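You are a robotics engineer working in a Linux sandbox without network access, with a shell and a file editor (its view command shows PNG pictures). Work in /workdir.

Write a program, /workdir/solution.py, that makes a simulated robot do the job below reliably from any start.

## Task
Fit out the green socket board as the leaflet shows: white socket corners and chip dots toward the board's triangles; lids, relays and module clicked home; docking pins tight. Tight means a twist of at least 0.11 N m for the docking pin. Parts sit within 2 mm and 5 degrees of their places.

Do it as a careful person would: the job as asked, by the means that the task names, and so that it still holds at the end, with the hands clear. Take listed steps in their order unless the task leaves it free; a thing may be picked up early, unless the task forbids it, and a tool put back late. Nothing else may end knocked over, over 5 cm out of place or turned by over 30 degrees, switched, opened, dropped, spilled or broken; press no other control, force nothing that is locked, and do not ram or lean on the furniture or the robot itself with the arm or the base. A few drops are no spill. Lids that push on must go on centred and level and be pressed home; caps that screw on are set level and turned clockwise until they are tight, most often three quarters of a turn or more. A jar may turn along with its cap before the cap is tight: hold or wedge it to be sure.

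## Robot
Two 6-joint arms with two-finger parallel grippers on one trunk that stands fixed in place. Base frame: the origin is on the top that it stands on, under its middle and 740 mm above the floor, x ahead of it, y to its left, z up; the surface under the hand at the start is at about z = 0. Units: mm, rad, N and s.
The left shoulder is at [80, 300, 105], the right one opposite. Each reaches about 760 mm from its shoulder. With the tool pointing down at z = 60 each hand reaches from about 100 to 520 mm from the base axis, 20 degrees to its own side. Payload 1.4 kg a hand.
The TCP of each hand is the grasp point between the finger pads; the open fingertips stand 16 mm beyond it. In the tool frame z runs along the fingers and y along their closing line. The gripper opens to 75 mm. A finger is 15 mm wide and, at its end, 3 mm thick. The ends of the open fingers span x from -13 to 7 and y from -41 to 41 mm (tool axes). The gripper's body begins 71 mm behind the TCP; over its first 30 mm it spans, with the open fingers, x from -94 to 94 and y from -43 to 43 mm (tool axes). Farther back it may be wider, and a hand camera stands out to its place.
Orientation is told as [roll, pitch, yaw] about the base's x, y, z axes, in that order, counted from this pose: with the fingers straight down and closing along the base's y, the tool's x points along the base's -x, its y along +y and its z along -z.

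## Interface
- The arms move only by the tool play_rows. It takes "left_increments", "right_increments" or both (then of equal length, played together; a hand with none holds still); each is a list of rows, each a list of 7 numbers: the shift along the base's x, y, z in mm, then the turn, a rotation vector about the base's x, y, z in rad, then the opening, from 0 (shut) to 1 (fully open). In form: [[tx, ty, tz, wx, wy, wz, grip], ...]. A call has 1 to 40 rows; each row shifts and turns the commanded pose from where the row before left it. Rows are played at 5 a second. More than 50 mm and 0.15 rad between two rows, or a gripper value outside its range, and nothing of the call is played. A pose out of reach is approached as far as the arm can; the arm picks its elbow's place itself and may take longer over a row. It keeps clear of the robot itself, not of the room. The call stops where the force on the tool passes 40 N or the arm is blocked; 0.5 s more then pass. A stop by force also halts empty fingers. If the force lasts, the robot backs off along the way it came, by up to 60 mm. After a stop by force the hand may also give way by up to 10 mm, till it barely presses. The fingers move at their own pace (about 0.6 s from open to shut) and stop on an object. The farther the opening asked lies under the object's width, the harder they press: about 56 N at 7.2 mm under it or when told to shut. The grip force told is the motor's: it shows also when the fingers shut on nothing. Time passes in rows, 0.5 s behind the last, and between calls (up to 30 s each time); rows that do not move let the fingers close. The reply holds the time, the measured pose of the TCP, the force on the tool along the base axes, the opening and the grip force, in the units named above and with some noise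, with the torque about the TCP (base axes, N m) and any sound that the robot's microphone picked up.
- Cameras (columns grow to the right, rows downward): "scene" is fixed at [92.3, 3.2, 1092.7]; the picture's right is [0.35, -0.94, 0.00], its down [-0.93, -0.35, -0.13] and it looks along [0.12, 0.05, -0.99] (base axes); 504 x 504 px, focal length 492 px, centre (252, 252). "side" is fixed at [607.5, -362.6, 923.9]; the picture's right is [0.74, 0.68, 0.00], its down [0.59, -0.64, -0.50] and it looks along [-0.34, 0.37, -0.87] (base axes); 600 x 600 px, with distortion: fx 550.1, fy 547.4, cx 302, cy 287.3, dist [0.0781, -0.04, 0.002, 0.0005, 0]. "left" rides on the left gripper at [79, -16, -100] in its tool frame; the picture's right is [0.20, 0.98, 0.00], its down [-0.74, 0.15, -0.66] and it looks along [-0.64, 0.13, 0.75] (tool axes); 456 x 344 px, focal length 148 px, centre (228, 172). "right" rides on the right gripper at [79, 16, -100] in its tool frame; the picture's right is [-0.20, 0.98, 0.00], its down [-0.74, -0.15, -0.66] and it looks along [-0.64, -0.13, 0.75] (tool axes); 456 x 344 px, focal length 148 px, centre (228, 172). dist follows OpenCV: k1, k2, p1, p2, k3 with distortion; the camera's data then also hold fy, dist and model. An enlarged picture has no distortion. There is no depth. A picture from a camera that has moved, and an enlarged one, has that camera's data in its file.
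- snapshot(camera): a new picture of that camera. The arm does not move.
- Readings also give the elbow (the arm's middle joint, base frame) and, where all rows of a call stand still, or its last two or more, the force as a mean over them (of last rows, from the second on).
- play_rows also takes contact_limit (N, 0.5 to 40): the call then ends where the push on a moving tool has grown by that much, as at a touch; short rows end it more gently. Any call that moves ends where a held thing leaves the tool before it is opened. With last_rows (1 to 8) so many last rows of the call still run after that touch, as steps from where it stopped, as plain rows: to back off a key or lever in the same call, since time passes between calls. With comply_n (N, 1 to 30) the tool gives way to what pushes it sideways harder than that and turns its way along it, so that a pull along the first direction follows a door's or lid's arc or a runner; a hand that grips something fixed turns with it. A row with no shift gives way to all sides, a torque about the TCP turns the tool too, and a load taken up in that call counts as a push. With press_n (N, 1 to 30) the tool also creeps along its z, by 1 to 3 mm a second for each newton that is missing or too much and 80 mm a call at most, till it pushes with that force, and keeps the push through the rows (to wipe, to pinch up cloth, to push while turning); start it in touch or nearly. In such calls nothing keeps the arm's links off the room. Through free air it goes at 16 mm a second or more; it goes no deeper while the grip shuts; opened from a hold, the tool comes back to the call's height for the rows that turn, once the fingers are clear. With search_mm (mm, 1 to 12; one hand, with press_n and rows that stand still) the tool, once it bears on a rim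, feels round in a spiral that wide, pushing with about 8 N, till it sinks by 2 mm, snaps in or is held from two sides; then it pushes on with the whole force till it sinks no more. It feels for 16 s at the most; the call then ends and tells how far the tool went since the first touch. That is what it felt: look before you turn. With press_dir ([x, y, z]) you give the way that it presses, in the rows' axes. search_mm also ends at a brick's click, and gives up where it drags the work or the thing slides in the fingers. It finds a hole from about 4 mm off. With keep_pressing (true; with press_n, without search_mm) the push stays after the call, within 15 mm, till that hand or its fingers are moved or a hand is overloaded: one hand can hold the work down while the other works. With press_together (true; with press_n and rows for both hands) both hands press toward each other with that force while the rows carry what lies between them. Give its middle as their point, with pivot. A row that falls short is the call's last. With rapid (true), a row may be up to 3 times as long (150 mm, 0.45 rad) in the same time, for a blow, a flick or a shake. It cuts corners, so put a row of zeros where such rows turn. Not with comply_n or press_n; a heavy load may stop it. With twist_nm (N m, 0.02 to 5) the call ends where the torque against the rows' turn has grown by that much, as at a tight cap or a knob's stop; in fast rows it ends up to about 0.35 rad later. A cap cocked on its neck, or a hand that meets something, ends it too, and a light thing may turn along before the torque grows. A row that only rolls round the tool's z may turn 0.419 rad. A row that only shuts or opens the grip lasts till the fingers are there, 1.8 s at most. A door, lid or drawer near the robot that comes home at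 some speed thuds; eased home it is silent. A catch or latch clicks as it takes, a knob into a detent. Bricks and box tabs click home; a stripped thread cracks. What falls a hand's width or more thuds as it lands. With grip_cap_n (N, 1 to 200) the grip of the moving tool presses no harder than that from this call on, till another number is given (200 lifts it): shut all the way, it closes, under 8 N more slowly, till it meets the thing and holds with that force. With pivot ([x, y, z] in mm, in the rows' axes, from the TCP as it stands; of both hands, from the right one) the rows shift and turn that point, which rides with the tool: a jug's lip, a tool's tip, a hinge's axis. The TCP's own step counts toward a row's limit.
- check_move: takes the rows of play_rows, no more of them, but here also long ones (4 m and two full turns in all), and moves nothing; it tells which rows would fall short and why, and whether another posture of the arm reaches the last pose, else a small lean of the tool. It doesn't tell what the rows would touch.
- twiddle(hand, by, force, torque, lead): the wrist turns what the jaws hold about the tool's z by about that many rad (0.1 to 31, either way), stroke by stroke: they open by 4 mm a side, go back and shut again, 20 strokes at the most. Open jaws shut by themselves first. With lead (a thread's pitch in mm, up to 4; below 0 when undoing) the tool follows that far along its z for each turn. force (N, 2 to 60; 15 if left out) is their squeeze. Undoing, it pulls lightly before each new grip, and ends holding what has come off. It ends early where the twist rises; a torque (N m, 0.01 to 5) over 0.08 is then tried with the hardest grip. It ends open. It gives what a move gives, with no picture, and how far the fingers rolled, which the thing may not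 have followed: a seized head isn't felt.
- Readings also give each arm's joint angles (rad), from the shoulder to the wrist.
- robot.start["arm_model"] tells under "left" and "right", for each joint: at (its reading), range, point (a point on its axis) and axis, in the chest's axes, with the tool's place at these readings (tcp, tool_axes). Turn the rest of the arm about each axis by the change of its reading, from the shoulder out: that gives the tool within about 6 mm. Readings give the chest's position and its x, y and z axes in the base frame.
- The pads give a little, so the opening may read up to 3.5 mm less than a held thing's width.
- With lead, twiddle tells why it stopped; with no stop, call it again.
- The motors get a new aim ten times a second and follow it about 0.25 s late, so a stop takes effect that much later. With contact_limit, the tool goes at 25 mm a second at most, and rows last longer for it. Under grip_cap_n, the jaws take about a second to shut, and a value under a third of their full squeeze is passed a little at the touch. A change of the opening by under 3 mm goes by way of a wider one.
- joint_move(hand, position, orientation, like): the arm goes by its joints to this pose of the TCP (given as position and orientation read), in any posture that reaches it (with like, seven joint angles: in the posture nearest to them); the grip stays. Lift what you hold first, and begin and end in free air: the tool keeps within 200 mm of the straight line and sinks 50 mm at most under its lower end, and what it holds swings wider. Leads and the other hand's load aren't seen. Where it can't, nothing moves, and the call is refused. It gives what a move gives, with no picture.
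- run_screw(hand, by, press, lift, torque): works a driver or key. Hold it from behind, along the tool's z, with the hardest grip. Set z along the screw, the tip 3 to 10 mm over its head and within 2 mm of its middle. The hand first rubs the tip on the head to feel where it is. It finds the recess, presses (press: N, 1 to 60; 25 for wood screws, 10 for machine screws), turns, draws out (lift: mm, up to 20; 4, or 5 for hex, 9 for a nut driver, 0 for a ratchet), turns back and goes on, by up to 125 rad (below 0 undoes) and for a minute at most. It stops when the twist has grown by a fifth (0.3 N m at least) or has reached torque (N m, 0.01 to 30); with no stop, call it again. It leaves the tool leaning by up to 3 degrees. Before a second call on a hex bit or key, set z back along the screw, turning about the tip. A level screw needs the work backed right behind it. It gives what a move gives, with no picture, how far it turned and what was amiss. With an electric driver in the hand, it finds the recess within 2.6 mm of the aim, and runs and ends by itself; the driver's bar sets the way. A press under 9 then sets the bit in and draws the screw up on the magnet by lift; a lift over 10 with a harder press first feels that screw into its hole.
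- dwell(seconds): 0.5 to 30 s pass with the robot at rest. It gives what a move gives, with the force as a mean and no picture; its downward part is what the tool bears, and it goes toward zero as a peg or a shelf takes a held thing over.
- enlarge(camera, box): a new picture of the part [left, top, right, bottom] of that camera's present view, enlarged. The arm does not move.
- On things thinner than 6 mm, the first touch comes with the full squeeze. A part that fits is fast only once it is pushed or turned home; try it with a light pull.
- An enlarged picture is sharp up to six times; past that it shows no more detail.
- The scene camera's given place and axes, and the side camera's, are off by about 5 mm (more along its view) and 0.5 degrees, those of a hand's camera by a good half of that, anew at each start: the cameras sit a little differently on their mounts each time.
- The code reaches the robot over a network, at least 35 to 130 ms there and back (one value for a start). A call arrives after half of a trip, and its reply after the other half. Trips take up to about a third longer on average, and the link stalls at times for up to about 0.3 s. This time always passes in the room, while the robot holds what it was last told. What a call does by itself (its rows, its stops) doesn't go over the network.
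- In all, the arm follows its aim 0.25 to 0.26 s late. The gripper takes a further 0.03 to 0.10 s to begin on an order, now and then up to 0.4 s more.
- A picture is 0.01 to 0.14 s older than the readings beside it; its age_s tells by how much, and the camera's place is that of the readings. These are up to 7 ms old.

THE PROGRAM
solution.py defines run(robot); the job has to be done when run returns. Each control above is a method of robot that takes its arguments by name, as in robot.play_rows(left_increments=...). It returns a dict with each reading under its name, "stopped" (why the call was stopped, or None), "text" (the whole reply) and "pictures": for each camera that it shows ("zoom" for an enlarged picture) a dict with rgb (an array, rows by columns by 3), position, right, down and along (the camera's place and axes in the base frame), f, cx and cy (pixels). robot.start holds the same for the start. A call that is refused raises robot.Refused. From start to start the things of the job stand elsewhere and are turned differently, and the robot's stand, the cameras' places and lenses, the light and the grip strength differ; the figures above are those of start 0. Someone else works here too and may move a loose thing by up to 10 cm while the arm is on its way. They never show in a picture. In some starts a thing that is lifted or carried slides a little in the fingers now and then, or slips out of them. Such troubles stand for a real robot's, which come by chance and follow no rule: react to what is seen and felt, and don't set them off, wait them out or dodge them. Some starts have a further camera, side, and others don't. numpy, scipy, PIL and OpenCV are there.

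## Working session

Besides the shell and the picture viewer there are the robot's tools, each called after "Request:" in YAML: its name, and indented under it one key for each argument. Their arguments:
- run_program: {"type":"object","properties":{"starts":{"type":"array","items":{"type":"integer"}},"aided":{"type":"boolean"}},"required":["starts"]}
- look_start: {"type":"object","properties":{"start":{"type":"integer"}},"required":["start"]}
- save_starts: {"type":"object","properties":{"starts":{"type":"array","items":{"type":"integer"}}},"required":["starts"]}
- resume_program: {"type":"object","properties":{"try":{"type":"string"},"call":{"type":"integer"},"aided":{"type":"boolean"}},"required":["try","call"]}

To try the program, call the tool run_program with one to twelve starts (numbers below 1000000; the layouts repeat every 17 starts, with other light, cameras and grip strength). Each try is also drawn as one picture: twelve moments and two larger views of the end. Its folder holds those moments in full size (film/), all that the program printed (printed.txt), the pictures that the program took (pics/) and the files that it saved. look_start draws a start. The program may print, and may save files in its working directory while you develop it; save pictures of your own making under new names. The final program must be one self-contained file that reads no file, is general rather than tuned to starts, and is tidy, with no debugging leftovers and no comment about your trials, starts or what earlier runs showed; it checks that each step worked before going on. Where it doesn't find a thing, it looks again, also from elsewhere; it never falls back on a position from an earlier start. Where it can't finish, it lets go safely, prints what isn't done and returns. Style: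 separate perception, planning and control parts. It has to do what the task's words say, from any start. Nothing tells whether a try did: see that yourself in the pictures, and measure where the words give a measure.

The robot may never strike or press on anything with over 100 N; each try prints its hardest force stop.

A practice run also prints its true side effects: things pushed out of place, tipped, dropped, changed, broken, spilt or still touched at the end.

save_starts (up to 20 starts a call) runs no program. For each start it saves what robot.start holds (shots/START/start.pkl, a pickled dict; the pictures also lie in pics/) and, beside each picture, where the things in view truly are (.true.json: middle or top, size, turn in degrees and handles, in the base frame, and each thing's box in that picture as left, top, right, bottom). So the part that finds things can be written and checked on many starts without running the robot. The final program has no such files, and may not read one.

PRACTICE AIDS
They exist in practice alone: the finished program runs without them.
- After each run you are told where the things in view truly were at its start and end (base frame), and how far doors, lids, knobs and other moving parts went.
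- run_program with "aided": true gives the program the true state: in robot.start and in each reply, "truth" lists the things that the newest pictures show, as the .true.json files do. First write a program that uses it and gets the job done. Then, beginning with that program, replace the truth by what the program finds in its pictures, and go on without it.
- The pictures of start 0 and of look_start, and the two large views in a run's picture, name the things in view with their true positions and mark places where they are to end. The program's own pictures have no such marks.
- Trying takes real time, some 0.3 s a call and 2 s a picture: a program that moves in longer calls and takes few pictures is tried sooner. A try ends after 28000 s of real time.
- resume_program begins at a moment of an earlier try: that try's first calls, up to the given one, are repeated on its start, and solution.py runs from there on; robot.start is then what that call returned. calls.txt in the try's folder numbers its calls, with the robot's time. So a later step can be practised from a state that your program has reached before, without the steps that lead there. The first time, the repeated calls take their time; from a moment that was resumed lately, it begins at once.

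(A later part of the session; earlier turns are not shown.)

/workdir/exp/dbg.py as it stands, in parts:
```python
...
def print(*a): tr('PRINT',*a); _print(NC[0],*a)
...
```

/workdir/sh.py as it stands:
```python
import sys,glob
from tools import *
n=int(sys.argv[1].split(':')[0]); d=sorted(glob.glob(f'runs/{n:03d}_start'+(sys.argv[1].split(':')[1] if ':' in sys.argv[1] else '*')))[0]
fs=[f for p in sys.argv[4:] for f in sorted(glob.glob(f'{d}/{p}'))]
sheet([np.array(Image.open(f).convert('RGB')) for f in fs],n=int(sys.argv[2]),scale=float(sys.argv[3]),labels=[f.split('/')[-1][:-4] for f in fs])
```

```bash
cd /workdir && grep -v "search_shape\|_sight" runs/032_start46/trace.txt | awk '$1>=790 && $1<=900' | cut -c1-190; grep -v "search_shape\|_sight\|fit_board" runs/032_start38/trace.txt | awk '$1>=1075 && $1<=1210' | cut -c1-190
```

```text
 790      !!  {'heard': 'snap'}
 793    = press None F[-2 1 7] w14.9 
 793    = _click_home True re 3.2 F[-2 1 7] w14.9 
 794     fit_held 0.86 len 116 [-0.0 0.3 -0.2][0.2 0.0 0.1]
 794     fit_board 0.76 len 1665 [0.2 -0.8 -0.5][-0.0 0.0 -0.1]
 794   = _measure [358.6 -120.0 18.3] OFF [0.0 0.3 -0.4][-0.3 0.2 -0.1] F[-2 1 7] w14.9 
 794   SEATED orange relay along 0.3 across 0.0 h -0.4 re 3.2 sz -0.80 [-0.3 0.2 -0.1] F[-2 1 7] w14.9
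 797 attempt orange relay tries 13 failed 0
 799  STATE 799 t 941.4 real 1140 cpu 68
 810  choose orange relay tries 12 failed 0
 811   refused {'right': '[47 -184 27]'}
 812   refused {'right': '[47 -184 31]'}
 813   refused {'right': '[47 -184 31]'}
 813  = choose (orange relay[45 -185 16], orange relay in K1, Acc(left w22 gap6 lean24 at[45 -185 0] c1.5))  cpu 4s
 813  pick orange relay[45 -185 16] Acc(left w22 gap6 lean24 at[45 -185 0] c1.5)
 813   DETOURS
 817     fit_resting 0.58 len 662 [-2.7 -0.9 -0.2][-0.8 -0.0 3.2]
 817     recognise 0.64 len 661 (0, 0, 1)
 820     fit_resting 0.56 len 660 [-0.4 0.2 -0.2][-0.3 0.3 1.0]
 820     recognise 0.53 len 661 (0, 0, 1)
 822     !!  {'left hand out of reach, approached as far as the arm can': "row 1 (row 1: the arm would meet the robot's body; short by 6.0 mm and 0.0 rad)"}
 823     !!  {'left hand out of reach, approached as far as the arm can': "row 6 (row 6: the arm would meet the robot's body; short by 3.0 mm and 0.0 rad)"}
 826     !!  {'left hand out of reach, approached as far as the arm can': "row 1 (row 1: the arm would meet the robot's body; short by 4.0 mm and 0.0 rad)"}
 827     !!  {'left hand out of reach, approached as far as the arm can': "row 1 (row 1: the arm would meet the robot's body; short by 3.0 mm and 0.0 rad)"}
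 828     !!  {'left hand out of reach, approached as far as the arm can': "row 2 (row 2: the arm would meet the robot's body; short by 3.0 mm and 0.0 rad)"}
 830     !!  {'left hand out of reach, approached as far as the arm can': "row 1 (row 1: the arm would meet the robot's body; short by 5.0 mm and 0.017 rad)"}
 830   SETBACK the left hand did not get hold of the orange relay
 830  SETBACK the left hand did not get hold of the orange relay
 830 PRINT Setback: the left hand did not get hold of the orange relay.
 830 attempt orange relay tries 12 failed 1
 833  STATE 833 t 979.7 real 1178 cpu 75
 833  DETOURS
 844  choose orange relay tries 11 failed 1
 845   refused {'right': '[47 -184 27]'}
 846   refused {'right': '[47 -184 31]'}
 847   refused {'right': '[47 -184 31]'}
 847  = choose (orange relay[45 -185 16], orange relay in K1, Acc(left w22 gap6 lean24 at[45 -185 0] c1.7))  cpu 5s
 847  pick orange relay[45 -185 16] Acc(left w22 gap6 lean24 at[45 -185 0] c1.7)
 847   DETOURS
 851     fit_resting 0.61 len 652 [-4.6 -1.8 -0.2][-0.2 0.3 0.9]
 851     recognise 0.62 len 657 (0, 0, 1)
 854     fit_resting 0.59 len 659 [-1.2 -0.2 -0.2][-0.2 0.2 0.3]
 854     recognise 0.58 len 660 (0, 0, 1)
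 857     !!  {'left hand out of reach, approached as far as the arm can': "row 1 (row 1: the arm would meet the robot's body; short by 4.0 mm and 0.017 rad)"}
 858     !!  {'left hand out of reach, approached as far as the arm can': "row 1 (row 1: the arm would meet the robot's body; short by 11.0 mm and 0.052 rad)"}
 859     !!  {'left hand out of reach, approached as far as the arm can': "row 1 (row 1: the arm would meet the robot's body; short by 10.0 mm and 0.052 rad)"}
 860     !!  {'left hand out of reach, approached as far as the arm can': "row 1 (row 1: the arm would meet the robot's body; short by 4.0 mm and 0.017 rad)"}
 861     !!  {'left hand out of reach, approached as far as the arm can': "row 1 (row 1: the arm would meet the robot's body; short by 10.0 mm and 0.052 rad)"}
 862     !!  {'left hand out of reach, approached as far as the arm can': "row 1 (row 1: the arm would meet the robot's body; short by 11.0 mm and 0.052 rad)"}
 864     !!  {'left hand out of reach, approached as far as the arm can': "row 1 (row 1: the arm would meet the robot's body; short by 6.0 mm and 0.017 rad)"}
 864   SETBACK the left hand did not get hold of the orange relay
 864  SETBACK the left hand did not get hold of the orange relay
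 864 PRINT Setback: the left hand did not get hold of the orange relay.
 864 attempt orange relay tries 11 failed 2
 867  STATE 867 t 1016.3 real 1216 cpu 83
 867  DETOURS
 879  choose orange relay tries 10 failed 2
 879  = choose (orange relay[45 -185 16], orange relay in K1, Acc(left w16 gap6 lean24 at[45 -185 0] c1.7))  cpu 5s
 879  pick orange relay[45 -185 16] Acc(left w16 gap6 lean24 at[45 -185 0] c1.7)
 879   DETOURS
 879   SETBACK the left arm finds no free way
 879  SETBACK the left arm finds no free way
 879 PRINT Setback: the left arm finds no free way.
 879 attempt orange relay tries 10 failed 3
 881  STATE 881 t 1032.5 real 1238 cpu 89
 890  choose orange relay tries 9 failed 3
 891   refused {'right': '[44 -186 28]'}
 892   refused {'right': '[44 -186 28]'}
 893   refused {'right': '[44 -186 28]'}
 894   refused {'right': '[45 -185 32]'}
 895   refused {'right': '[45 -185 32]'}
 896   refused {'right': '[45 -185 32]'}
 897   refused {'right': '[41 -188 28]'}
 898   refused {'right': '[41 -188 28]'}
 899   refused {'right': '[41 -188 28]'}
 900   refused {'right': '[45 -185 28]'}
1076     fit_held 0.67 len 342 [1.4 -1.6 -2.0][-0.4 -0.6 0.0]
1076  = pick right  
1076  mount right black relay in K4 Acc(right w16 gap6 lean17 at[431 -90 19] c0.4 mounts)
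1080   _insert right black relay in K4 [430.7 -90.0 18.8] [431.6 -89.1 82.9]
1081      fit_held 0.61 len 284 [0.4 -1.2 -1.3][-1.3 -1.0 0.4]
1081    = _measure [430.0 -89.6 19.0] OFF [0.5 -1.2 12.4][-1.6 -0.7 0.1] F[-1 0 1] w15.1 
1083      fit_held 0.67 len 259 [0.4 -0.8 -1.0][-0.9 0.7 -0.3]
1083    = _measure [431.0 -91.3 19.1] OFF [-0.4 1.2 10.5][-0.7 0.4 -0.1] F[-3 -1 0] w15.1 
1085      fit_held 0.67 len 260 [0.0 0.2 -0.0][0.3 0.1 0.2]
1085    = _measure [430.9 -91.2 19.2] OFF [0.4 0.0 9.8][-0.4 0.6 0.0] F[-0 0 1] w15.1 
1087      fit_held 0.77 len 183 [0.1 -0.1 -0.1][-0.1 0.1 -0.3]
1087    = _measure [430.4 -89.5 20.1] OFF [-0.9 -1.1 0.1][-0.1 1.1 -0.5] F[2 0 4] w15.1 
1091    = press None F[-6 -3 3] w15.1 
1092      fit_held 0.70 len 256 [-0.3 0.4 0.5][0.5 -0.2 0.3]
1092    = _measure [430.6 -89.6 19.3] OFF [-0.5 3.4 0.7][2.1 0.2 0.1] F[-6 -3 3] w15.1 
1092    = _click_home False re 3.2 F[-6 -3 3] w15.1 
1094      fit_held 0.71 len 263 [0.1 0.5 0.6][0.5 0.2 -0.2]
1094    = _measure [430.5 -89.2 20.2] OFF [0.0 2.0 1.1][2.2 0.5 -0.3] F[-1 -2 1] w15.1 
1096      fit_held 0.70 len 250 [0.2 -1.2 -1.3][-1.4 -0.1 0.3]
1096    = _measure [430.8 -89.1 20.6] OFF [-0.7 -1.2 0.1][-0.3 0.9 0.1] F[-1 1 -0] w15.1 
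1098      fit_held 0.70 len 256 [-0.2 0.3 0.3][0.4 -0.1 -0.2]
1098    = _measure [430.8 -89.4 20.9] OFF [-1.0 -1.1 3.4][-0.3 0.9 -0.1] F[1 1 -1] w15.1 
1100      fit_held 0.69 len 259 [0.1 0.1 0.1][0.1 0.0 0.1]
1100    = _measure [430.1 -89.7 19.2] OFF [-0.6 -0.7 9.1][0.1 0.7 0.0] F[0 -0 -2] w15.1 
1100    = _comes_free True re 3.2 F[0 -0 -2] w15.1 
1101      fit_held 0.70 len 261 [0.1 0.1 0.1][0.2 0.0 0.1]
1101    = _measure [430.0 -89.7 19.2] OFF [-0.5 -0.6 9.2][0.3 0.7 0.1] F[0 -0 -2] w15.1 
1103      fit_held 0.67 len 261 [-0.1 -0.0 0.0][-0.0 0.0 0.1]
1103    = _measure [430.0 -89.4 19.4] OFF [-0.3 -1.0 11.7][-0.4 0.1 0.3] F[3 0 -1] w15.1 
1105      fit_held 0.67 len 270 [0.0 0.3 0.4][0.3 0.1 -0.3]
1105    = _measure [429.9 -89.2 19.6] OFF [0.4 0.5 11.6][0.0 0.2 -0.3] F[6 1 0] w15.1 
1107      fit_held 0.63 len 261 [0.1 -0.1 -0.1][-0.1 0.2 0.1]
1107    = _measure [430.4 -90.2 19.1] OFF [0.1 0.2 10.3][-0.2 0.5 -0.2] F[1 1 0] w15.1 
1109      fit_held 0.72 len 188 [-0.0 0.2 0.1][0.3 -0.0 -0.3]
1109    = _measure [430.2 -89.1 19.9] OFF [-0.8 -0.2 0.9][0.1 0.3 -0.5] F[1 -1 5] w15.1 
1110      !!  {'the right tool went since the first touch': [-0.6, -2.6, 0.2]}
1112    = press None F[2 1 6] w15.1 
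1113      fit_held 0.82 len 172 [0.2 -0.5 -0.6][-0.6 0.1 0.1]
1113    = _measure [429.4 -92.4 18.3] OFF [0.2 0.8 0.5][5.3 -3.5 -0.3] F[2 1 6] w15.1 
1113    = _click_home True re 3.2 F[2 1 6] w15.1 
1114     fit_held 0.79 len 185 [-0.2 0.0 0.0][-0.0 -0.2 -0.0]
1114   = _measure [429.3 -91.4 20.0] OFF [0.2 -0.2 -1.2][5.6 -3.6 -0.6] F[2 1 6] w15.1 
1114   SEATED black relay along 0.2 across 0.2 h -1.2 re 3.2 sz -0.98 [5.6 -3.6 -0.6] F[2 1 6] w15.1
1119     fit_seated 0.40 len 642 [-0.2 -0.2 7.7][0.2 0.0 -0.3]
1119   SETBACK the black relay in K4 does not sit in its place
1119  SETBACK the black relay in K4 does not sit in its place
1119 PRINT Setback: the black relay in K4 does not sit in its place.
1119 attempt black relay tries 12 failed 1
1122  STATE 1122 t 1206.3 real 1531 cpu 112
1135  GONE black relay[431 -90 42]
1135  found black relay[385 -51 58] | missing [] spare 0
1135  choose black relay tries 11 failed 1
1135  = choose (black relay[385 -51 58], black relay in K4, Acc(right w16 gap6 lean0 at[385 -51 42] c1.4))  
1135  pick black relay[385 -51 58] Acc(right w16 gap6 lean0 at[385 -51 42] c1.4)
1139     fit_resting 0.25 len 498 [10.0 8.7 0.0][-0.1 0.1 -4.8]
1139     recognise 0.58 len 558 (0, 0, 1)
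1139  choose black relay tries 11 failed 1
1139  = choose (black relay[364 -64 58], black relay in K4, Acc(right w16 gap6 lean0 at[364 -64 42] c1.4))  
1139  pick black relay[364 -64 58] Acc(right w16 gap6 lean0 at[364 -64 42] c1.4)
1143     fit_resting 0.49 len 599 [7.3 -7.3 -0.1][-0.1 0.1 0.6]
1143     recognise 0.47 len 565 (0, 0, 1)
1143  choose black relay tries 11 failed 1
1143  = choose (black relay[372 -72 58], black relay in K4, Acc(right w16 gap6 lean0 at[372 -72 42] c1.4))  
1143  pick black relay[372 -72 58] Acc(right w16 gap6 lean0 at[372 -72 42] c1.4)
1147     fit_resting 0.60 len 604 [-5.4 -5.5 0.0][-0.0 -0.2 -0.9]
1147     recognise 0.52 len 393 (0, 0, 1)
1150     fit_resting 0.45 len 580 [6.4 5.4 -0.1][-0.5 -0.1 0.9]
1150     recognise 0.70 len 366 (0, 0, 1)
1150 = attempt None  cpu 13s
1150 attempt black relay tries 11 failed 1
1152  STATE 1152 t 1236.6 real 1569 cpu 125
1165  choose black relay tries 10 failed 1
1165  = choose (black relay[363 -50 58], black relay in K4, Acc(right w16 gap6 lean0 at[363 -50 42] c1.3))  
1165  pick black relay[363 -50 58] Acc(right w16 gap6 lean0 at[363 -50 42] c1.3)
1169     fit_resting 0.62 len 607 [-7.0 -5.8 -0.0][-1.3 -0.0 0.8]
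1169     recognise 0.50 len 735 (0, 0, 1)
1169  choose black relay tries 10 failed 1
1169  = choose (black relay[356 -56 58], black relay in K4, Acc(right w16 gap6 lean1 at[356 -56 42] c1.2))  
1169  pick black relay[356 -56 58] Acc(right w16 gap6 lean1 at[356 -56 42] c1.2)
1173     fit_resting 0.64 len 493 [-1.3 -4.4 -0.0][-0.0 0.7 0.1]
1173     recognise 0.50 len 778 (0, 0, 1)
1178   = take False F[1 1 0] w0.0 
1180   SETBACK the right hand did not get hold of the black relay
1180  SETBACK the right hand did not get hold of the black relay
1180 PRINT Setback: the right hand did not get hold of the black relay.
1180 attempt black relay tries 10 failed 2
1182  STATE 1182 t 1264.5 real 1604 cpu 131
1195  choose black relay tries 9 failed 2
1195  = choose (black relay[356 -56 58], black relay in K4, Acc(right w16 gap6 lean8 at[356 -56 42] c1.4))  
1195  pick black relay[356 -56 58] Acc(right w16 gap6 lean8 at[356 -56 42] c1.4)
1199     fit_resting 0.61 len 676 [-2.6 0.0 -0.0][-0.7 0.1 -0.2]
1199     recognise 0.52 len 698 (0, 0, 1)
1205   = take False F[-0 1 -0] w0.0 
1207   SETBACK the right hand did not get hold of the black relay
1207  SETBACK the right hand did not get hold of the black relay
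1207 PRINT Setback: the right hand did not get hold of the black relay.
1207 attempt black relay tries 9 failed 3
1209  STATE 1209 t 1288.3 real 1627 cpu 135
```

```bash
cd /workdir && ./py sh.py 032:38 3 0.8 'o1076*' 'o1085*' 'o1087*' 'o1092*' 'o1109*' 'o1113*' 'o1119*' 'o1139*' 'o1173*'; cat src/38_bench.py src/74_survey.py
```

```text
# ======================================================================
# What is known about the bench
# ======================================================================

@dataclass(eq=False)
class Part:
    kind: Kind
    pose: np.ndarray
    doubt: float = 3.0      # how far it may be from that pose
    mounted: bool = False

    @property
    def middle(self):
        return transform(self.pose, self.kind.middle)

    @property
    def up(self):
        """The axis of its own that points up."""
        return nearest_axis(self.pose[2, :3])


@dataclass(eq=False)
class Seat:
    name: str
    kind: Kind
    place: np.ndarray       # the mounted part's pose in the board's frame
    clicks: bool = False
    under: "Seat" = None    # the seat that has to be filled first
    part: Part = None
    finished: bool = False  # a docking pin is in its seat before it is tight

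    @property
    def ready(self):
        return not self.finished and (self.under is None or self.under.finished)

    def fill(self, part, place):
        part.pose, part.doubt, part.mounted = place, 0.0, True
        self.part, self.finished = part, self.kind is not PIN

    def reopen(self):
        """Count the part in it as a loose one again."""
        self.part.mounted, self.part.doubt = False, 2.0
        self.part, self.finished = None, False


def leaflet_steps():
    """The seats, step by step as on the leaflet."""
    def stack(kind, z, under=(None, None), clicks=False):
        return [Seat(f"{kind.name} on site {number + 1}", kind, pose((*SITES[number], PCB_TOP + z)), clicks, under[number])
                for number in range(2)]

    def relays(kind, numbers):
        return [Seat(f"{kind.name} in K{k}", kind, pose((*RELAY_BASES[k - 1], BASE_TOP - kind.plug)), True) for k in numbers]

    pins = [Seat(f"{side} docking pin", PIN, pose((*bush, BUSH_TOP - PIN.plug))) for side, bush in zip(("left", "right"), BUSHES)]
    sockets = stack(SOCKET, 0)
    chips = stack(CHIP, 12, sockets)
    lids = stack(LID, 6.7, chips, True)
    module = Seat("module in the ID slot", MODULE, pose((*MODULE_SLOT, SLOT_TOP - MODULE.plug)), True)
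    return [pins, sockets, chips, lids, stack(SINK, 15.7, lids), relays(ORANGE_RELAY, (1, 3)), relays(BLACK_RELAY, (2, 4)), [module]]


@dataclass
class Bench:
    board: np.ndarray = None
    tray: np.ndarray = None
    parts: list = field(default_factory=list)       # on the table or on the board, not in a hand
    fixtures: list = field(default_factory=list)    # bodies that stay where they are
    strangers: list = field(default_factory=list)   # bodies over things that are no part of the job
    phantoms: list = field(default_factory=list)    # parts that seemed to be there from afar, but not from near by

    def carriers(self):
        """The bodies of the board and of the tray."""
        return [(solid, self.board, 0.0) for solid in BOARD_HULL] + [(solid, self.tray, 0.5) for solid in TRAY_HULL if self.tray is not None]

    def move_board(self, board):
        for part in self.parts:
            if part.mounted:
                part.pose = board @ inverse(self.board) @ part.pose
        self.board = board

    def pedestals(self):
        """The poses of chips on the tray."""
        return [self.tray @ pose((x, y, PEDESTAL_TOP)) for x, y in PEDESTALS if self.tray is not None]

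    def bodies(self, without=(), strangers=True):
        parts = [(solid, part.pose, part.doubt) for part in self.parts if part not in without for solid in part.kind.hull]
        return self.fixtures + self.carriers() + parts + (self.strangers if strangers else [])

    def has_room_for(self, part):
        """Whether nothing that is known speaks against a part at this place."""
        return (part.middle[2] > self.floor(part.middle) - 3
                and all(np.linalg.norm(other.middle - part.middle) > 12 for other in self.parts)
                and all(np.linalg.norm(other.middle - part.middle) > 5 for other in self.phantoms if other.kind is part.kind))

    def missing(self, kind):
        return kind.count - sum(part.kind is kind for part in self.parts)

    def loose(self, kind):
        return [part for part in self.parts if part.kind is kind and not part.mounted]

    def floor(self, point, slant=(0, 0), rise=0.0):
        """The height of what a thing would rest on at this point of the table.

        Seen along a slant, the thing's middle, `rise` over its foot, moves off the point by `slant` for each mm of height.
        """
        bodies = self.carriers() + [(solid, part.pose, 0.0) for part in self.parts if part.mounted for solid in part.kind.hull]
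        tops = [0.0]
        for solid, frame, _ in bodies:
            top = transform(frame, solid.corners)[:, 2].max()
            if solid.depth(transform(inverse(frame), [*(point[:2] + np.multiply(slant, top + rise)), top - 0.5])) > 0:
                tops.append(top)
        return max(tops)

    def screens(self, without=()):
        """The parts, as screens for fits."""
        return [(part.kind.screen, part.pose, 0.5) for part in self.parts if part not in without]


def robot_bodies(models):
    """The robot's own stand: the middle column, and each arm's foot."""
    middle = pose([*np.mean([model.foot[:2] - model.base for model in models], 0), 0])
    bodies = [(octagon(105, 0, 130), middle, 4.0), (octagon(60, 0, 700), middle @ turn(EY, -10 * DEG), 4.0)]
    for model in models:
        bodies += [(box(74, 204, 0, 6), pose(model.foot), 2.0), (octagon(80, 0, 140), pose(model.foot), 4.0)]
    return bodies


def leaflet_body(start, end):
    """A sheet that leans back from a line on the table, which runs from right to left."""
    half = np.linalg.norm(end - start) / 2
    rings = [at_height(rectangle(300 - lean, 2 * half, 150 + lean / 2), z) for lean, z in ((0, 0), (145, 265))]
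    along = end - start
    return Solid("", *rings), flat_pose(*(start + end) / 2, 0, math.atan2(-along[0], along[1])), 3.0


# ======================================================================
# Control: looking over the bench
# ======================================================================

class Survey:
    """Keeps the record of the bench true to what the cameras show."""

    TILES = 3
    AT_REST, STRETCHED, INWARD = (), (12 * DEG, 320), (-38 * DEG, 205)  # stances of the arms, which hide different things

    def __init__(self, hands):
        self.hands, self.link, self.bench = hands, hands.link, hands.bench
        self.wide = View(self.link.robot.start["pictures"]["scene"])
        self.camera = self.wide.frame
        self.stance = self.AT_REST  # in which the arms leave the board in view
        self.first = None           # the map from before any part was moved
        self.hidden = []            # strangers that the parked arms hide
        self.blind_spots = None     # points of the table that the fixed camera does not see

    def _screens(self, looking=None):
        """The robot, as far as it can hide things; `looking` is the arm whose own camera is used."""
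        bodies = list(self.bench.fixtures)
        for arm in self.hands.arms.values():
            bodies += [(solid, frame, grow) for solid, frame, grow in arm_bodies(arm.model, arm.joints, arm.width)
                       if arm is not looking or solid.depth(transform(inverse(frame) @ arm.pose, arm.model.mount[:3, 3])) < -30]
        return bodies

    def _scene_map(self, stance):
        """A map from the fixed camera, for which the resting arms swing to a stance and back."""
        self.hands.swing(*stance)
        width, height = self.wide.width / self.TILES, self.wide.height / self.TILES
        view = stitched([[self.link.enlarge("scene", [column * width, row * height, (column + 1) * width, (row + 1) * height])
                          for column in range(self.TILES)] for row in range(self.TILES)])
        table = TableMap(view, self.camera, self._screens())
        self.hands.swing()
        return table

    def find_board(self):
        """Find the board, and level the fixed camera by it."""
        fits = {}
        for stance in (self.AT_REST, self.STRETCHED, self.INWARD):
            table = self._scene_map(stance)
            fit = table.find_board()
            if fit is not None:
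                fits[stance] = fit
                if table.shows(transform(fit.pose, BOARD_SHAPE.points)).mean() > 0.7:
                    break
        if not fits:
            raise Setback("the board is not to be seen")
        self.stance, fit = max(fits.items(), key=lambda item: item[1].evidence)
        self.bench.board = flat_pose(*fit.pose[:2, 3], 0, yaw_of(fit.pose))
        self.camera = self.bench.board @ inverse(fit.pose) @ self.camera

    def first_look(self):
        bench = self.bench
        bench.fixtures = robot_bodies(self.hands.models.values())
        tables = [self._scene_map(self.stance), self._scene_map(self.INWARD)]
        bench.fixtures += list(filter(None, [table.find_leaflet(bench) for table in tables]))[:1]
        self._set_tray([table.find_tray(bench) for table in tables])
        spare = discover([PartFinder(table, bench) for table in tables], bench)
        self.first = tables[0]
        self.hidden = [body for body in tables[1].find_strangers(bench) if not self.first.shows(body[0].corners.mean(0)[None])[0]]
        self.hidden += [(solid, part.pose, 1.0) for part in spare for solid in part.kind.hull]
        self._set_strangers(self.first)
        spots = self._spots()
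        self.blind_spots = spots[~np.any([table.shows(spots, 14) for table in tables], 0)]
        self._search(self.blind_spots, KINDS)

    def _set_tray(self, fits):
        best = max(filter(None, fits), key=lambda fit: fit.evidence, default=None)
        if best is not None:
            self.bench.tray = flat_pose(*best.pose[:2, 3], 0, yaw_of(best.pose))

    def _set_strangers(self, table=None):
        """Note what else stands on the table; what has turned out to be a part is no stranger."""
        def strange(body):
            middle = transform(body[1], body[0].corners.mean(0))
            return all(math.dist(middle[:2], part.middle[:2]) > part.kind.radius + 8 for part in self.bench.parts)

        self.hidden = list(filter(strange, self.hidden))
        self.bench.strangers = table.find_strangers(self.bench) + self.hidden if table else list(filter(strange, self.bench.strangers))

    def _follow_carriers(self, table):
        """Notice where the board or the tray has been shifted."""
        bench = self.bench
        fit = table.track(BOARD_SHAPE, bench.board, bench.screens())
        fit = fit if fit.support > 0.45 else table.find_board(bench.screens()) or fit
        if fit.support > 0.45 and (gap(fit.pose, bench.board) > np.array([1.5, 0.8 * DEG])).any():
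            bench.move_board(flat_pose(*fit.pose[:2, 3], 0, yaw_of(fit.pose)))
        if bench.tray is None or table.track(TRAY_SHAPE, bench.tray, bench.screens()).evidence < 0:
            self._set_tray([table.find_tray(bench)])

    def _review(self, table):
        """Forget the parts that have gone from their places, and find those that are missing."""
        finder = PartFinder(table, self.bench, self.first)
        for part in list(self.bench.parts):
            if not part.mounted and not finder.still_there(part):
                self.bench.parts.remove(part)
        discover([finder], self.bench)

    def refresh(self):
        """Park the arms and bring the record up to date; returns the map."""
        for arm in self.hands.arms.values():
            self.hands.park(arm)
        table = self._scene_map(self.stance)
        self._follow_carriers(table)
        self._review(table)
        self._set_strangers(table)
        return table

    def inspect(self, seats):
        """Reopen those of these seats whose parts are seen to be gone."""
        finder = PartFinder(self.refresh(), self.bench, self.first)
        for seat in seats:
            if finder.has_left(seat.part):
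                self.bench.parts.remove(seat.part)
                seat.reopen()

    def find(self, kind):
        """Look for a part of this kind from more and more places, until one is found."""
        def again():
            self.bench.phantoms.clear()
            self.refresh()

        for look in (lambda: self._review(self._scene_map(self.INWARD)), lambda: self._search(self.blind_spots, [kind]), again,
                     lambda: self._search(self._spots(), [kind])):
            if not self.bench.loose(kind):
                look()
        self._set_strangers()

    def reconsider(self, kind):
        """Look at the loose parts of a kind from near by, where they may turn out to lie otherwise or to be none."""
        for part in self.bench.loose(kind):
            table = self._look_at(part.middle)
            if table is not None and table.shows(part.middle[None], 14)[0]:
                self.bench.parts.remove(part)
                discover([PartFinder(table, self.bench)], self.bench)
                self.bench.phantoms.append(part)

    def _spots(self):
        """Points all over the table at which a part could lie."""
        spots = at_height(list(itertools.product(range(40, 630, 20), range(-480, 481, 20))), 12)
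        fixtures = Clutter(self.bench.fixtures)
        return np.array([spot for spot in spots if within_reach(*spot[:2]) and fixtures.room(spot[None], 8) > 0])

    def _search(self, spots, kinds):
        """Look at these points with the hands' cameras, for as long as parts of these kinds are missing."""
        while len(spots) and any(self.bench.missing(kind) > 0 for kind in kinds):
            near = np.linalg.norm(spots[:, None] - spots, axis=2) < 75
            densest = (near.sum(1) / (150 + np.linalg.norm(spots[:, :2] - [250, 0], axis=1))).argmax()
            table = self._look_at(spots[densest])
            done = near[densest] if table is None else table.shows(spots, 14) | (np.linalg.norm(spots - spots[densest], axis=1) < 25)
            spots = spots[~done]
            if table is not None:
                discover([PartFinder(table, self.bench)], self.bench)
                self._set_strangers()

    def _look_at(self, target):
        """A map from a hand's camera of the table round a point; None where no hand can see it."""
        for arm, tool in viewpoints(self.hands, target):
            try:
                self.hands.park(self.hands.other(arm))
                self.hands.travel(arm, tool)
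            except Setback:
                continue
            arm.stand()
            view, camera = arm.look(target, 95)
            return TableMap(view, camera, self._screens(arm))
        return None


def viewpoints(hands, target):
    """Arms and their poses, the best first, from which a hand's camera shows the table round a point."""
    options, probes = [], at_height(circle(50, *target[:2], 8), target[2])
    for arm, radius, heading, roll in itertools.product(hands.arms.values(), (210, 290, 370), range(-60, 31, 15), range(-100, 101, 50)):
        tool = rest_pose(arm.model, heading * DEG, radius, 150) @ turn(EZ, roll * DEG)
        camera, wide = tool @ arm.model.mount, arm.model.wide
        local = transform(inverse(camera), target)
        if local[2] > 0 and wide.contains(wide.project(local), 30) and np.linalg.norm(local) < 480:
            bodies = hands.bench.fixtures + [(solid, tool, 6.0) for solid in hand_at(arm.side, arm.width).solids[:-2]]
            hidden = np.any([solid.hides(*(transform(inverse(frame), points) for points in (camera[:3, 3], probes)), grow)
                             for solid, frame, grow in bodies], 0)
            options.append((np.linalg.norm(local) ** 2 / local[2] + 900 * hidden.mean(), arm, tool))
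    for cost, arm, tool in sorted(options, key=lambda option: option[0])[:12]:
        if cost < 1000 and hands.mover(arm).fits(tool, 15):
            yield arm, tool
```

View /tmp/s.png

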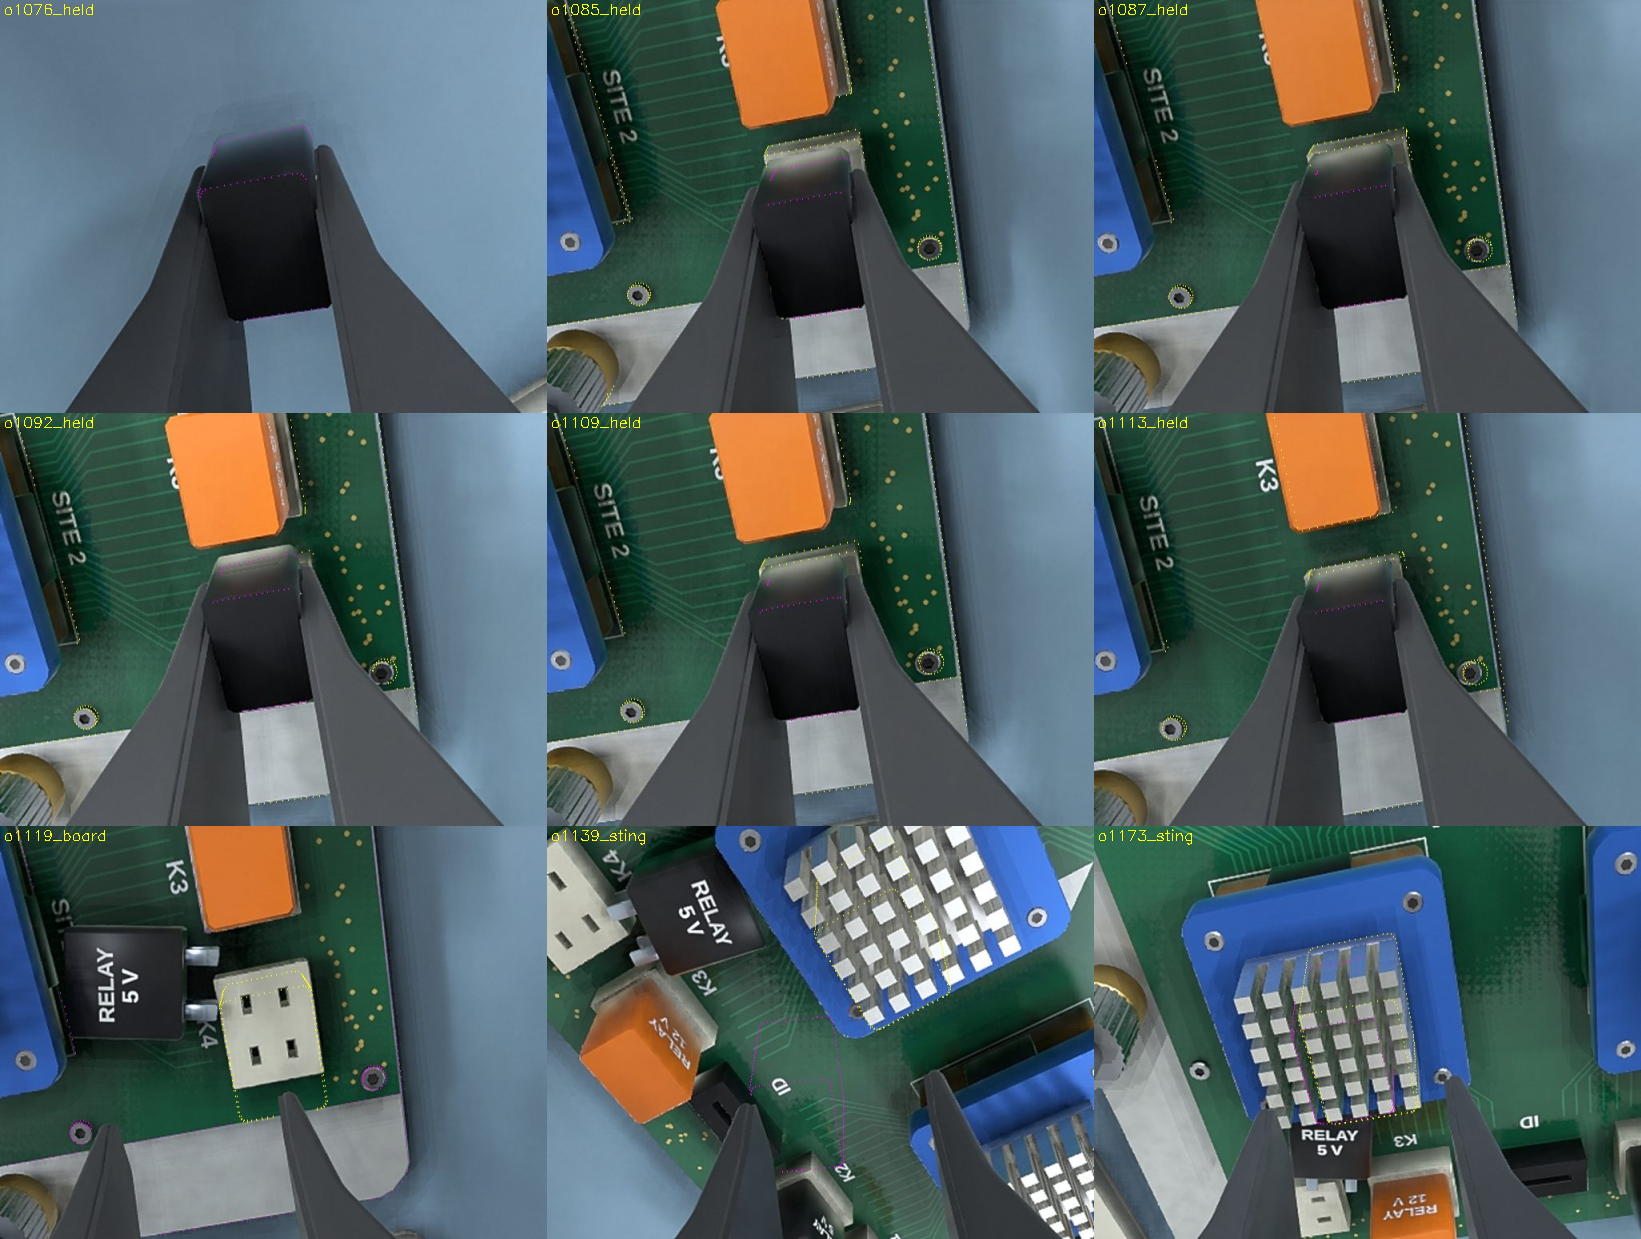

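```bash
cd /workdir && cat > exp/relstat.py <<'E'
import glob,re,sys,numpy as np
def v(s): return np.array([float(x) for x in s.split()])
for kind in ('orange relay','black relay','module','docking pin','heat sink','socket','lid'):
  rows=[]
  for f in sorted(glob.glob('runs/03*/trace.txt')):
    L=open(f).read().split('\n')
    for i,l in enumerate(L):
        if 'SEATED '+kind in l:
            j=i
            while j>0 and '= take True' not in L[j]: j-=1
            ho=any('hand_over' in x for x in L[j:i])
            D=[re.findall(r'\[([^\]]*)\]',x) for x in L[j:i] if 'fit_held' in x]
            z=[v(d[0])[2] for d in D]; r=np.sum([v(d[1]) for d in D[1:]],0)
            m=re.search(r'along (\S+) across (\S+) h (\S+) re (\S+) sz (\S+)',l); al,ac,h,re_,sz=map(float,m.groups())
            tries=sum('_click_home' in x or '_slide_home' in x for x in L[j:i])
            rows.append((h,h-sum(z),al))
            if 'relay' in kind or kind=='module': print(f[5:-10],l.split()[0],kind[:6],'HO' if ho else '  ',f'tries {tries} z1 {z[0]:.1f} zsum {sum(z):.1f} tilt {np.hypot(*r[:2]):.1f} | al {al} ac {ac} h {h} h_take {h-sum(z):.1f} re {re_} sz {sz}')
  rows=np.array(rows); print(kind,len(rows),'mean',rows.mean(0).round(1),'sd',rows.std(0).round(1))
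E
./py exp/relstat.py
```

```text
030_start18 717 orange    tries 1 z1 1.8 zsum 1.6 tilt 0.2 | al 0.6 ac 0.1 h -0.8 h_take -2.4 re 3.2 sz -0.81
030_start18 764 orange    tries 1 z1 2.0 zsum 1.5 tilt 0.5 | al 0.6 ac 0.1 h -0.4 h_take -1.9 re 3.2 sz -0.72
030_start19 768 orange    tries 1 z1 0.1 zsum -0.3 tilt 0.3 | al 0.9 ac 0.1 h -0.5 h_take -0.2 re 3.2 sz -0.72
030_start19 819 orange    tries 1 z1 -1.2 zsum -1.5 tilt 0.4 | al 0.8 ac 0.3 h -1.3 h_take 0.2 re 3.2 sz -0.81
030_start23 782 orange    tries 1 z1 0.1 zsum 0.5 tilt 0.9 | al -0.5 ac -0.5 h 0.4 h_take -0.1 re 3.2 sz -0.81
030_start23 825 orange    tries 1 z1 0.3 zsum 0.1 tilt 0.3 | al 0.3 ac 0.2 h 0.3 h_take 0.2 re 3.2 sz -0.63
030_start28 919 orange    tries 1 z1 1.4 zsum 1.5 tilt 0.4 | al 0.6 ac 0.3 h -0.0 h_take -1.5 re 3.2 sz -0.72
030_start28 969 orange    tries 1 z1 0.5 zsum -0.4 tilt 0.5 | al 1.8 ac 0.0 h -0.4 h_take 0.0 re 3.2 sz -0.62
030_start29 784 orange    tries 1 z1 -0.5 zsum -0.3 tilt 0.0 | al 0.1 ac 0.0 h -0.3 h_take 0.0 re 3.2 sz -0.81
030_start30 768 orange    tries 1 z1 -1.1 zsum -1.4 tilt 0.2 | al 0.8 ac -0.1 h -0.9 h_take 0.5 re 3.2 sz -0.79
030_start30 818 orange    tries 1 z1 -0.5 zsum 0.0 tilt 0.5 | al -0.7 ac -0.3 h 0.7 h_take 0.7 re 3.2 sz -0.72
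030_start38 2073 orange    tries 1 z1 -0.3 zsum -0.4 tilt 0.1 | al 0.8 ac 0.0 h -0.6 h_take -0.2 re 3.2 sz -0.79
032_start25 828 orange    tries 1 z1 0.7 zsum 1.9 tilt 0.6 | al -1.1 ac -0.4 h 0.9 h_take -1.0 re 3.2 sz -0.8
032_start25 879 orange    tries 1 z1 -0.5 zsum -0.7 tilt 0.1 | al 0.5 ac 0.2 h -0.1 h_take 0.6 re 3.2 sz -0.71
032_start31 754 orange    tries 1 z1 0.2 zsum 1.1 tilt 0.6 | al -0.9 ac -0.3 h 0.7 h_take -0.4 re 3.2 sz -0.8
032_start31 803 orange    tries 1 z1 -0.2 zsum -0.2 tilt 0.2 | al -0.1 ac 0.1 h -0.1 h_take 0.1 re 3.2 sz -0.81
032_start32 806 orange    tries 1 z1 0.1 zsum 0.3 tilt 0.3 | al 0.4 ac -0.3 h 0.4 h_take 0.1 re 3.2 sz -0.61
032_start32 854 orange    tries 1 z1 1.8 zsum 2.1 tilt 0.6 | al 0.2 ac 0.1 h 0.6 h_take -1.5 re 3.2 sz -0.63
032_start33 957 orange    tries 1 z1 0.2 zsum 0.1 tilt 0.5 | al 0.8 ac 0.1 h 0.2 h_take 0.1 re 3.2 sz -0.61
032_start33 1015 orange    tries 1 z1 0.6 zsum 1.8 tilt 1.1 | al -1.0 ac 0.6 h 0.4 h_take -1.4 re 3.2 sz -0.94
032_start38 934 orange    tries 1 z1 -0.2 zsum -0.2 tilt 0.5 | al 0.4 ac 0.0 h -0.5 h_take -0.3 re 3.2 sz -0.8
032_start38 984 orange    tries 1 z1 0.1 zsum 1.0 tilt 0.7 | al -0.5 ac -0.5 h 0.1 h_take -0.9 re 3.2 sz -0.82
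032_start44 1231 orange    tries 1 z1 -1.5 zsum -3.1 tilt 0.4 | al -0.6 ac -0.4 h 0.4 h_take 3.5 re 3.2 sz -0.8
032_start44 1279 orange    tries 1 z1 0.8 zsum 0.7 tilt 0.3 | al 0.7 ac 0.2 h 0.2 h_take -0.5 re 3.2 sz -0.59
032_start45 1442 orange    tries 1 z1 0.3 zsum 0.4 tilt 0.3 | al 0.1 ac 0.1 h 0.2 h_take -0.2 re 3.2 sz -0.72
032_start45 1491 orange    tries 1 z1 0.5 zsum 0.3 tilt 0.1 | al 0.4 ac 0.2 h 0.2 h_take -0.1 re 3.2 sz -0.62
032_start46 794 orange    tries 1 z1 -0.6 zsum -0.6 tilt 0.2 | al 0.3 ac 0.0 h -0.4 h_take 0.2 re 3.2 sz -0.8
orange relay 27 mean [-0.  -0.2  0.2] sd [0.5 1.1 0.7]
030_start18 809 black     tries 1 z1 -0.1 zsum 0.1 tilt 0.4 | al -0.6 ac -0.1 h -0.0 h_take -0.1 re 3.2 sz -0.71
030_start18 862 black     tries 1 z1 0.4 zsum 0.4 tilt 0.4 | al 0.4 ac 0.1 h 0.5 h_take 0.1 re 3.2 sz -0.5
030_start19 871 black     tries 1 z1 -1.3 zsum -1.4 tilt 0.1 | al 0.7 ac 0.1 h -1.2 h_take 0.2 re 3.2 sz -0.83
030_start19 917 black     tries 1 z1 1.3 zsum 0.6 tilt 0.4 | al 1.0 ac 0.0 h -0.3 h_take -0.9 re 3.2 sz -0.6
030_start23 872 black     tries 1 z1 -0.8 zsum -0.9 tilt 0.2 | al 0.5 ac 0.2 h -0.5 h_take 0.4 re 3.2 sz -0.81
030_start23 920 black     tries 1 z1 1.2 zsum 0.9 tilt 0.7 | al 0.2 ac 0.1 h -0.1 h_take -1.0 re 3.2 sz -0.72
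030_start28 1021 black     tries 1 z1 1.5 zsum 1.9 tilt 0.7 | al 0.7 ac 0.3 h -0.2 h_take -2.1 re 3.2 sz -0.73
030_start28 1086 black     tries 1 z1 0.6 zsum 0.9 tilt 0.3 | al -0.1 ac 0.1 h 0.7 h_take -0.2 re 3.2 sz -0.51
030_start29 1072 black     tries 1 z1 1.1 zsum 1.1 tilt 0.5 | al -0.0 ac 0.1 h -0.3 h_take -1.4 re 3.2 sz -0.8
030_start29 1116 black     tries 1 z1 0.2 zsum 0.3 tilt 0.2 | al 0.3 ac 0.3 h -0.6 h_take -0.9 re 3.2 sz -0.81
030_start30 873 black     tries 1 z1 0.1 zsum -0.1 tilt 0.9 | al 0.8 ac -0.1 h -0.6 h_take -0.5 re 3.2 sz -0.79
030_start30 923 black     tries 1 z1 0.1 zsum 0.2 tilt 0.5 | al 0.8 ac 0.2 h -0.3 h_take -0.5 re 3.2 sz -0.72
032_start25 923 black     tries 1 z1 -1.1 zsum -1.1 tilt 0.1 | al 0.3 ac 0.3 h -0.6 h_take 0.5 re 3.2 sz -0.81
032_start31 850 black     tries 1 z1 0.4 zsum 0.4 tilt 0.4 | al 0.5 ac 0.3 h -0.1 h_take -0.5 re 3.2 sz -0.72
032_start31 899 black     tries 1 z1 -0.1 zsum -1.1 tilt 0.5 | al 1.0 ac -0.1 h -0.5 h_take 0.6 re 3.2 sz -0.6
032_start32 907 black     tries 1 z1 -0.6 zsum 0.3 tilt 0.5 | al -0.6 ac 0.4 h 0.5 h_take 0.2 re 3.2 sz -0.8
032_start32 961 black     tries 1 z1 -0.8 zsum -0.6 tilt 0.7 | al -1.3 ac -0.3 h -0.0 h_take 0.6 re 3.2 sz -0.72
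032_start33 1063 black     tries 1 z1 0.7 zsum 0.5 tilt 0.7 | al 0.6 ac 0.1 h -0.6 h_take -1.1 re 3.2 sz -0.81
032_start33 1110 black     tries 1 z1 -1.4 zsum -1.1 tilt 0.6 | al 0.7 ac 0.2 h -0.1 h_take 1.0 re 3.2 sz -0.71
032_start38 1040 black     tries 1 z1 0.3 zsum 0.5 tilt 0.9 | al 0.5 ac 0.2 h -0.2 h_take -0.7 re 3.2 sz -0.74
032_start38 1114 black     tries 2 z1 -2.0 zsum -4.3 tilt 1.8 | al 0.2 ac 0.2 h -1.2 h_take 3.1 re 3.2 sz -0.98
032_start44 1348 black     tries 2 z1 0.3 zsum -0.2 tilt 0.4 | al 0.1 ac 0.0 h 0.2 h_take 0.4 re 4.0 sz -0.73
032_start44 1403 black     tries 1 z1 2.2 zsum 0.1 tilt 1.4 | al 0.7 ac -0.9 h -2.2 h_take -2.3 re 3.2 sz -0.97
032_start45 1546 black     tries 2 z1 0.5 zsum 0.8 tilt 0.9 | al 0.4 ac 0.2 h 0.3 h_take -0.5 re 4.1 sz -0.72
032_start45 1595 black     tries 1 z1 0.8 zsum 1.2 tilt 0.5 | al 0.3 ac 0.1 h 0.3 h_take -0.9 re 3.2 sz -0.62
black relay 25 mean [-0.3 -0.3  0.3] sd [0.6 1.1 0.5]
030_start18 930 module HO tries 1 z1 -0.0 zsum 0.1 tilt 0.9 | al 1.0 ac 0.3 h -0.8 h_take -0.9 re 1.5 sz -0.52
030_start19 986 module HO tries 1 z1 0.6 zsum 1.1 tilt 1.2 | al -0.9 ac 0.3 h 0.3 h_take -0.8 re 1.5 sz -0.67
030_start23 1034 module HO tries 1 z1 0.2 zsum 0.3 tilt 1.2 | al 1.0 ac 0.0 h -0.3 h_take -0.6 re 1.5 sz -0.53
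030_start28 1200 module HO tries 1 z1 0.9 zsum 0.8 tilt 0.8 | al 0.5 ac -0.2 h -0.5 h_take -1.3 re 1.5 sz -0.64
030_start29 1186 module HO tries 1 z1 0.4 zsum 0.8 tilt 1.6 | al -0.1 ac 0.2 h -0.1 h_take -0.9 re 1.5 sz -0.67
030_start30 1047 module HO tries 1 z1 -0.1 zsum -0.4 tilt 0.8 | al 3.3 ac 0.2 h -1.0 h_take -0.6 re 1.5 sz -0.55
032_start25 1239 module HO tries 1 z1 -0.1 zsum -0.9 tilt 1.1 | al 0.3 ac -0.2 h -0.2 h_take 0.7 re 1.5 sz -0.49
032_start31 964 module HO tries 1 z1 1.8 zsum 2.3 tilt 1.7 | al -0.8 ac 0.2 h 0.1 h_take -2.2 re 1.5 sz -0.66
032_start32 1031 module HO tries 1 z1 1.5 zsum 2.7 tilt 0.3 | al -0.2 ac 0.1 h 0.7 h_take -2.0 re 1.5 sz -0.76
032_start33 1179 module HO tries 1 z1 1.2 zsum 2.0 tilt 1.1 | al -0.7 ac 0.2 h 0.2 h_take -1.8 re 1.5 sz -0.74
032_start38 1541 module HO tries 1 z1 1.3 zsum 2.4 tilt 2.1 | al -1.0 ac 0.1 h 0.3 h_take -2.1 re 1.5 sz -0.55
032_start44 1511 module HO tries 1 z1 0.8 zsum 1.8 tilt 0.5 | al -0.0 ac 0.1 h 0.6 h_take -1.2 re 1.5 sz -0.66
032_start45 1737 module HO tries 1 z1 2.2 zsum 2.9 tilt 2.7 | al -0.5 ac 0.1 h 0.0 h_take -2.9 re 1.5 sz -0.51
module 13 mean [-0.1 -1.3  0.1] sd [0.5 0.9 1.1]
docking pin 16 mean [5.4 5.5 0.3] sd [0.6 1.  0.2]
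heat sink 25 mean [1.  0.2 0. ] sd [0.2 0.6 0.3]
socket 31 mean [ 1.2 -0.1 -0.5] sd [1.5 1.5 0.6]
lid 26 mean [-0.1 -0.8  0.3] sd [0.2 0.9 0.3]
```

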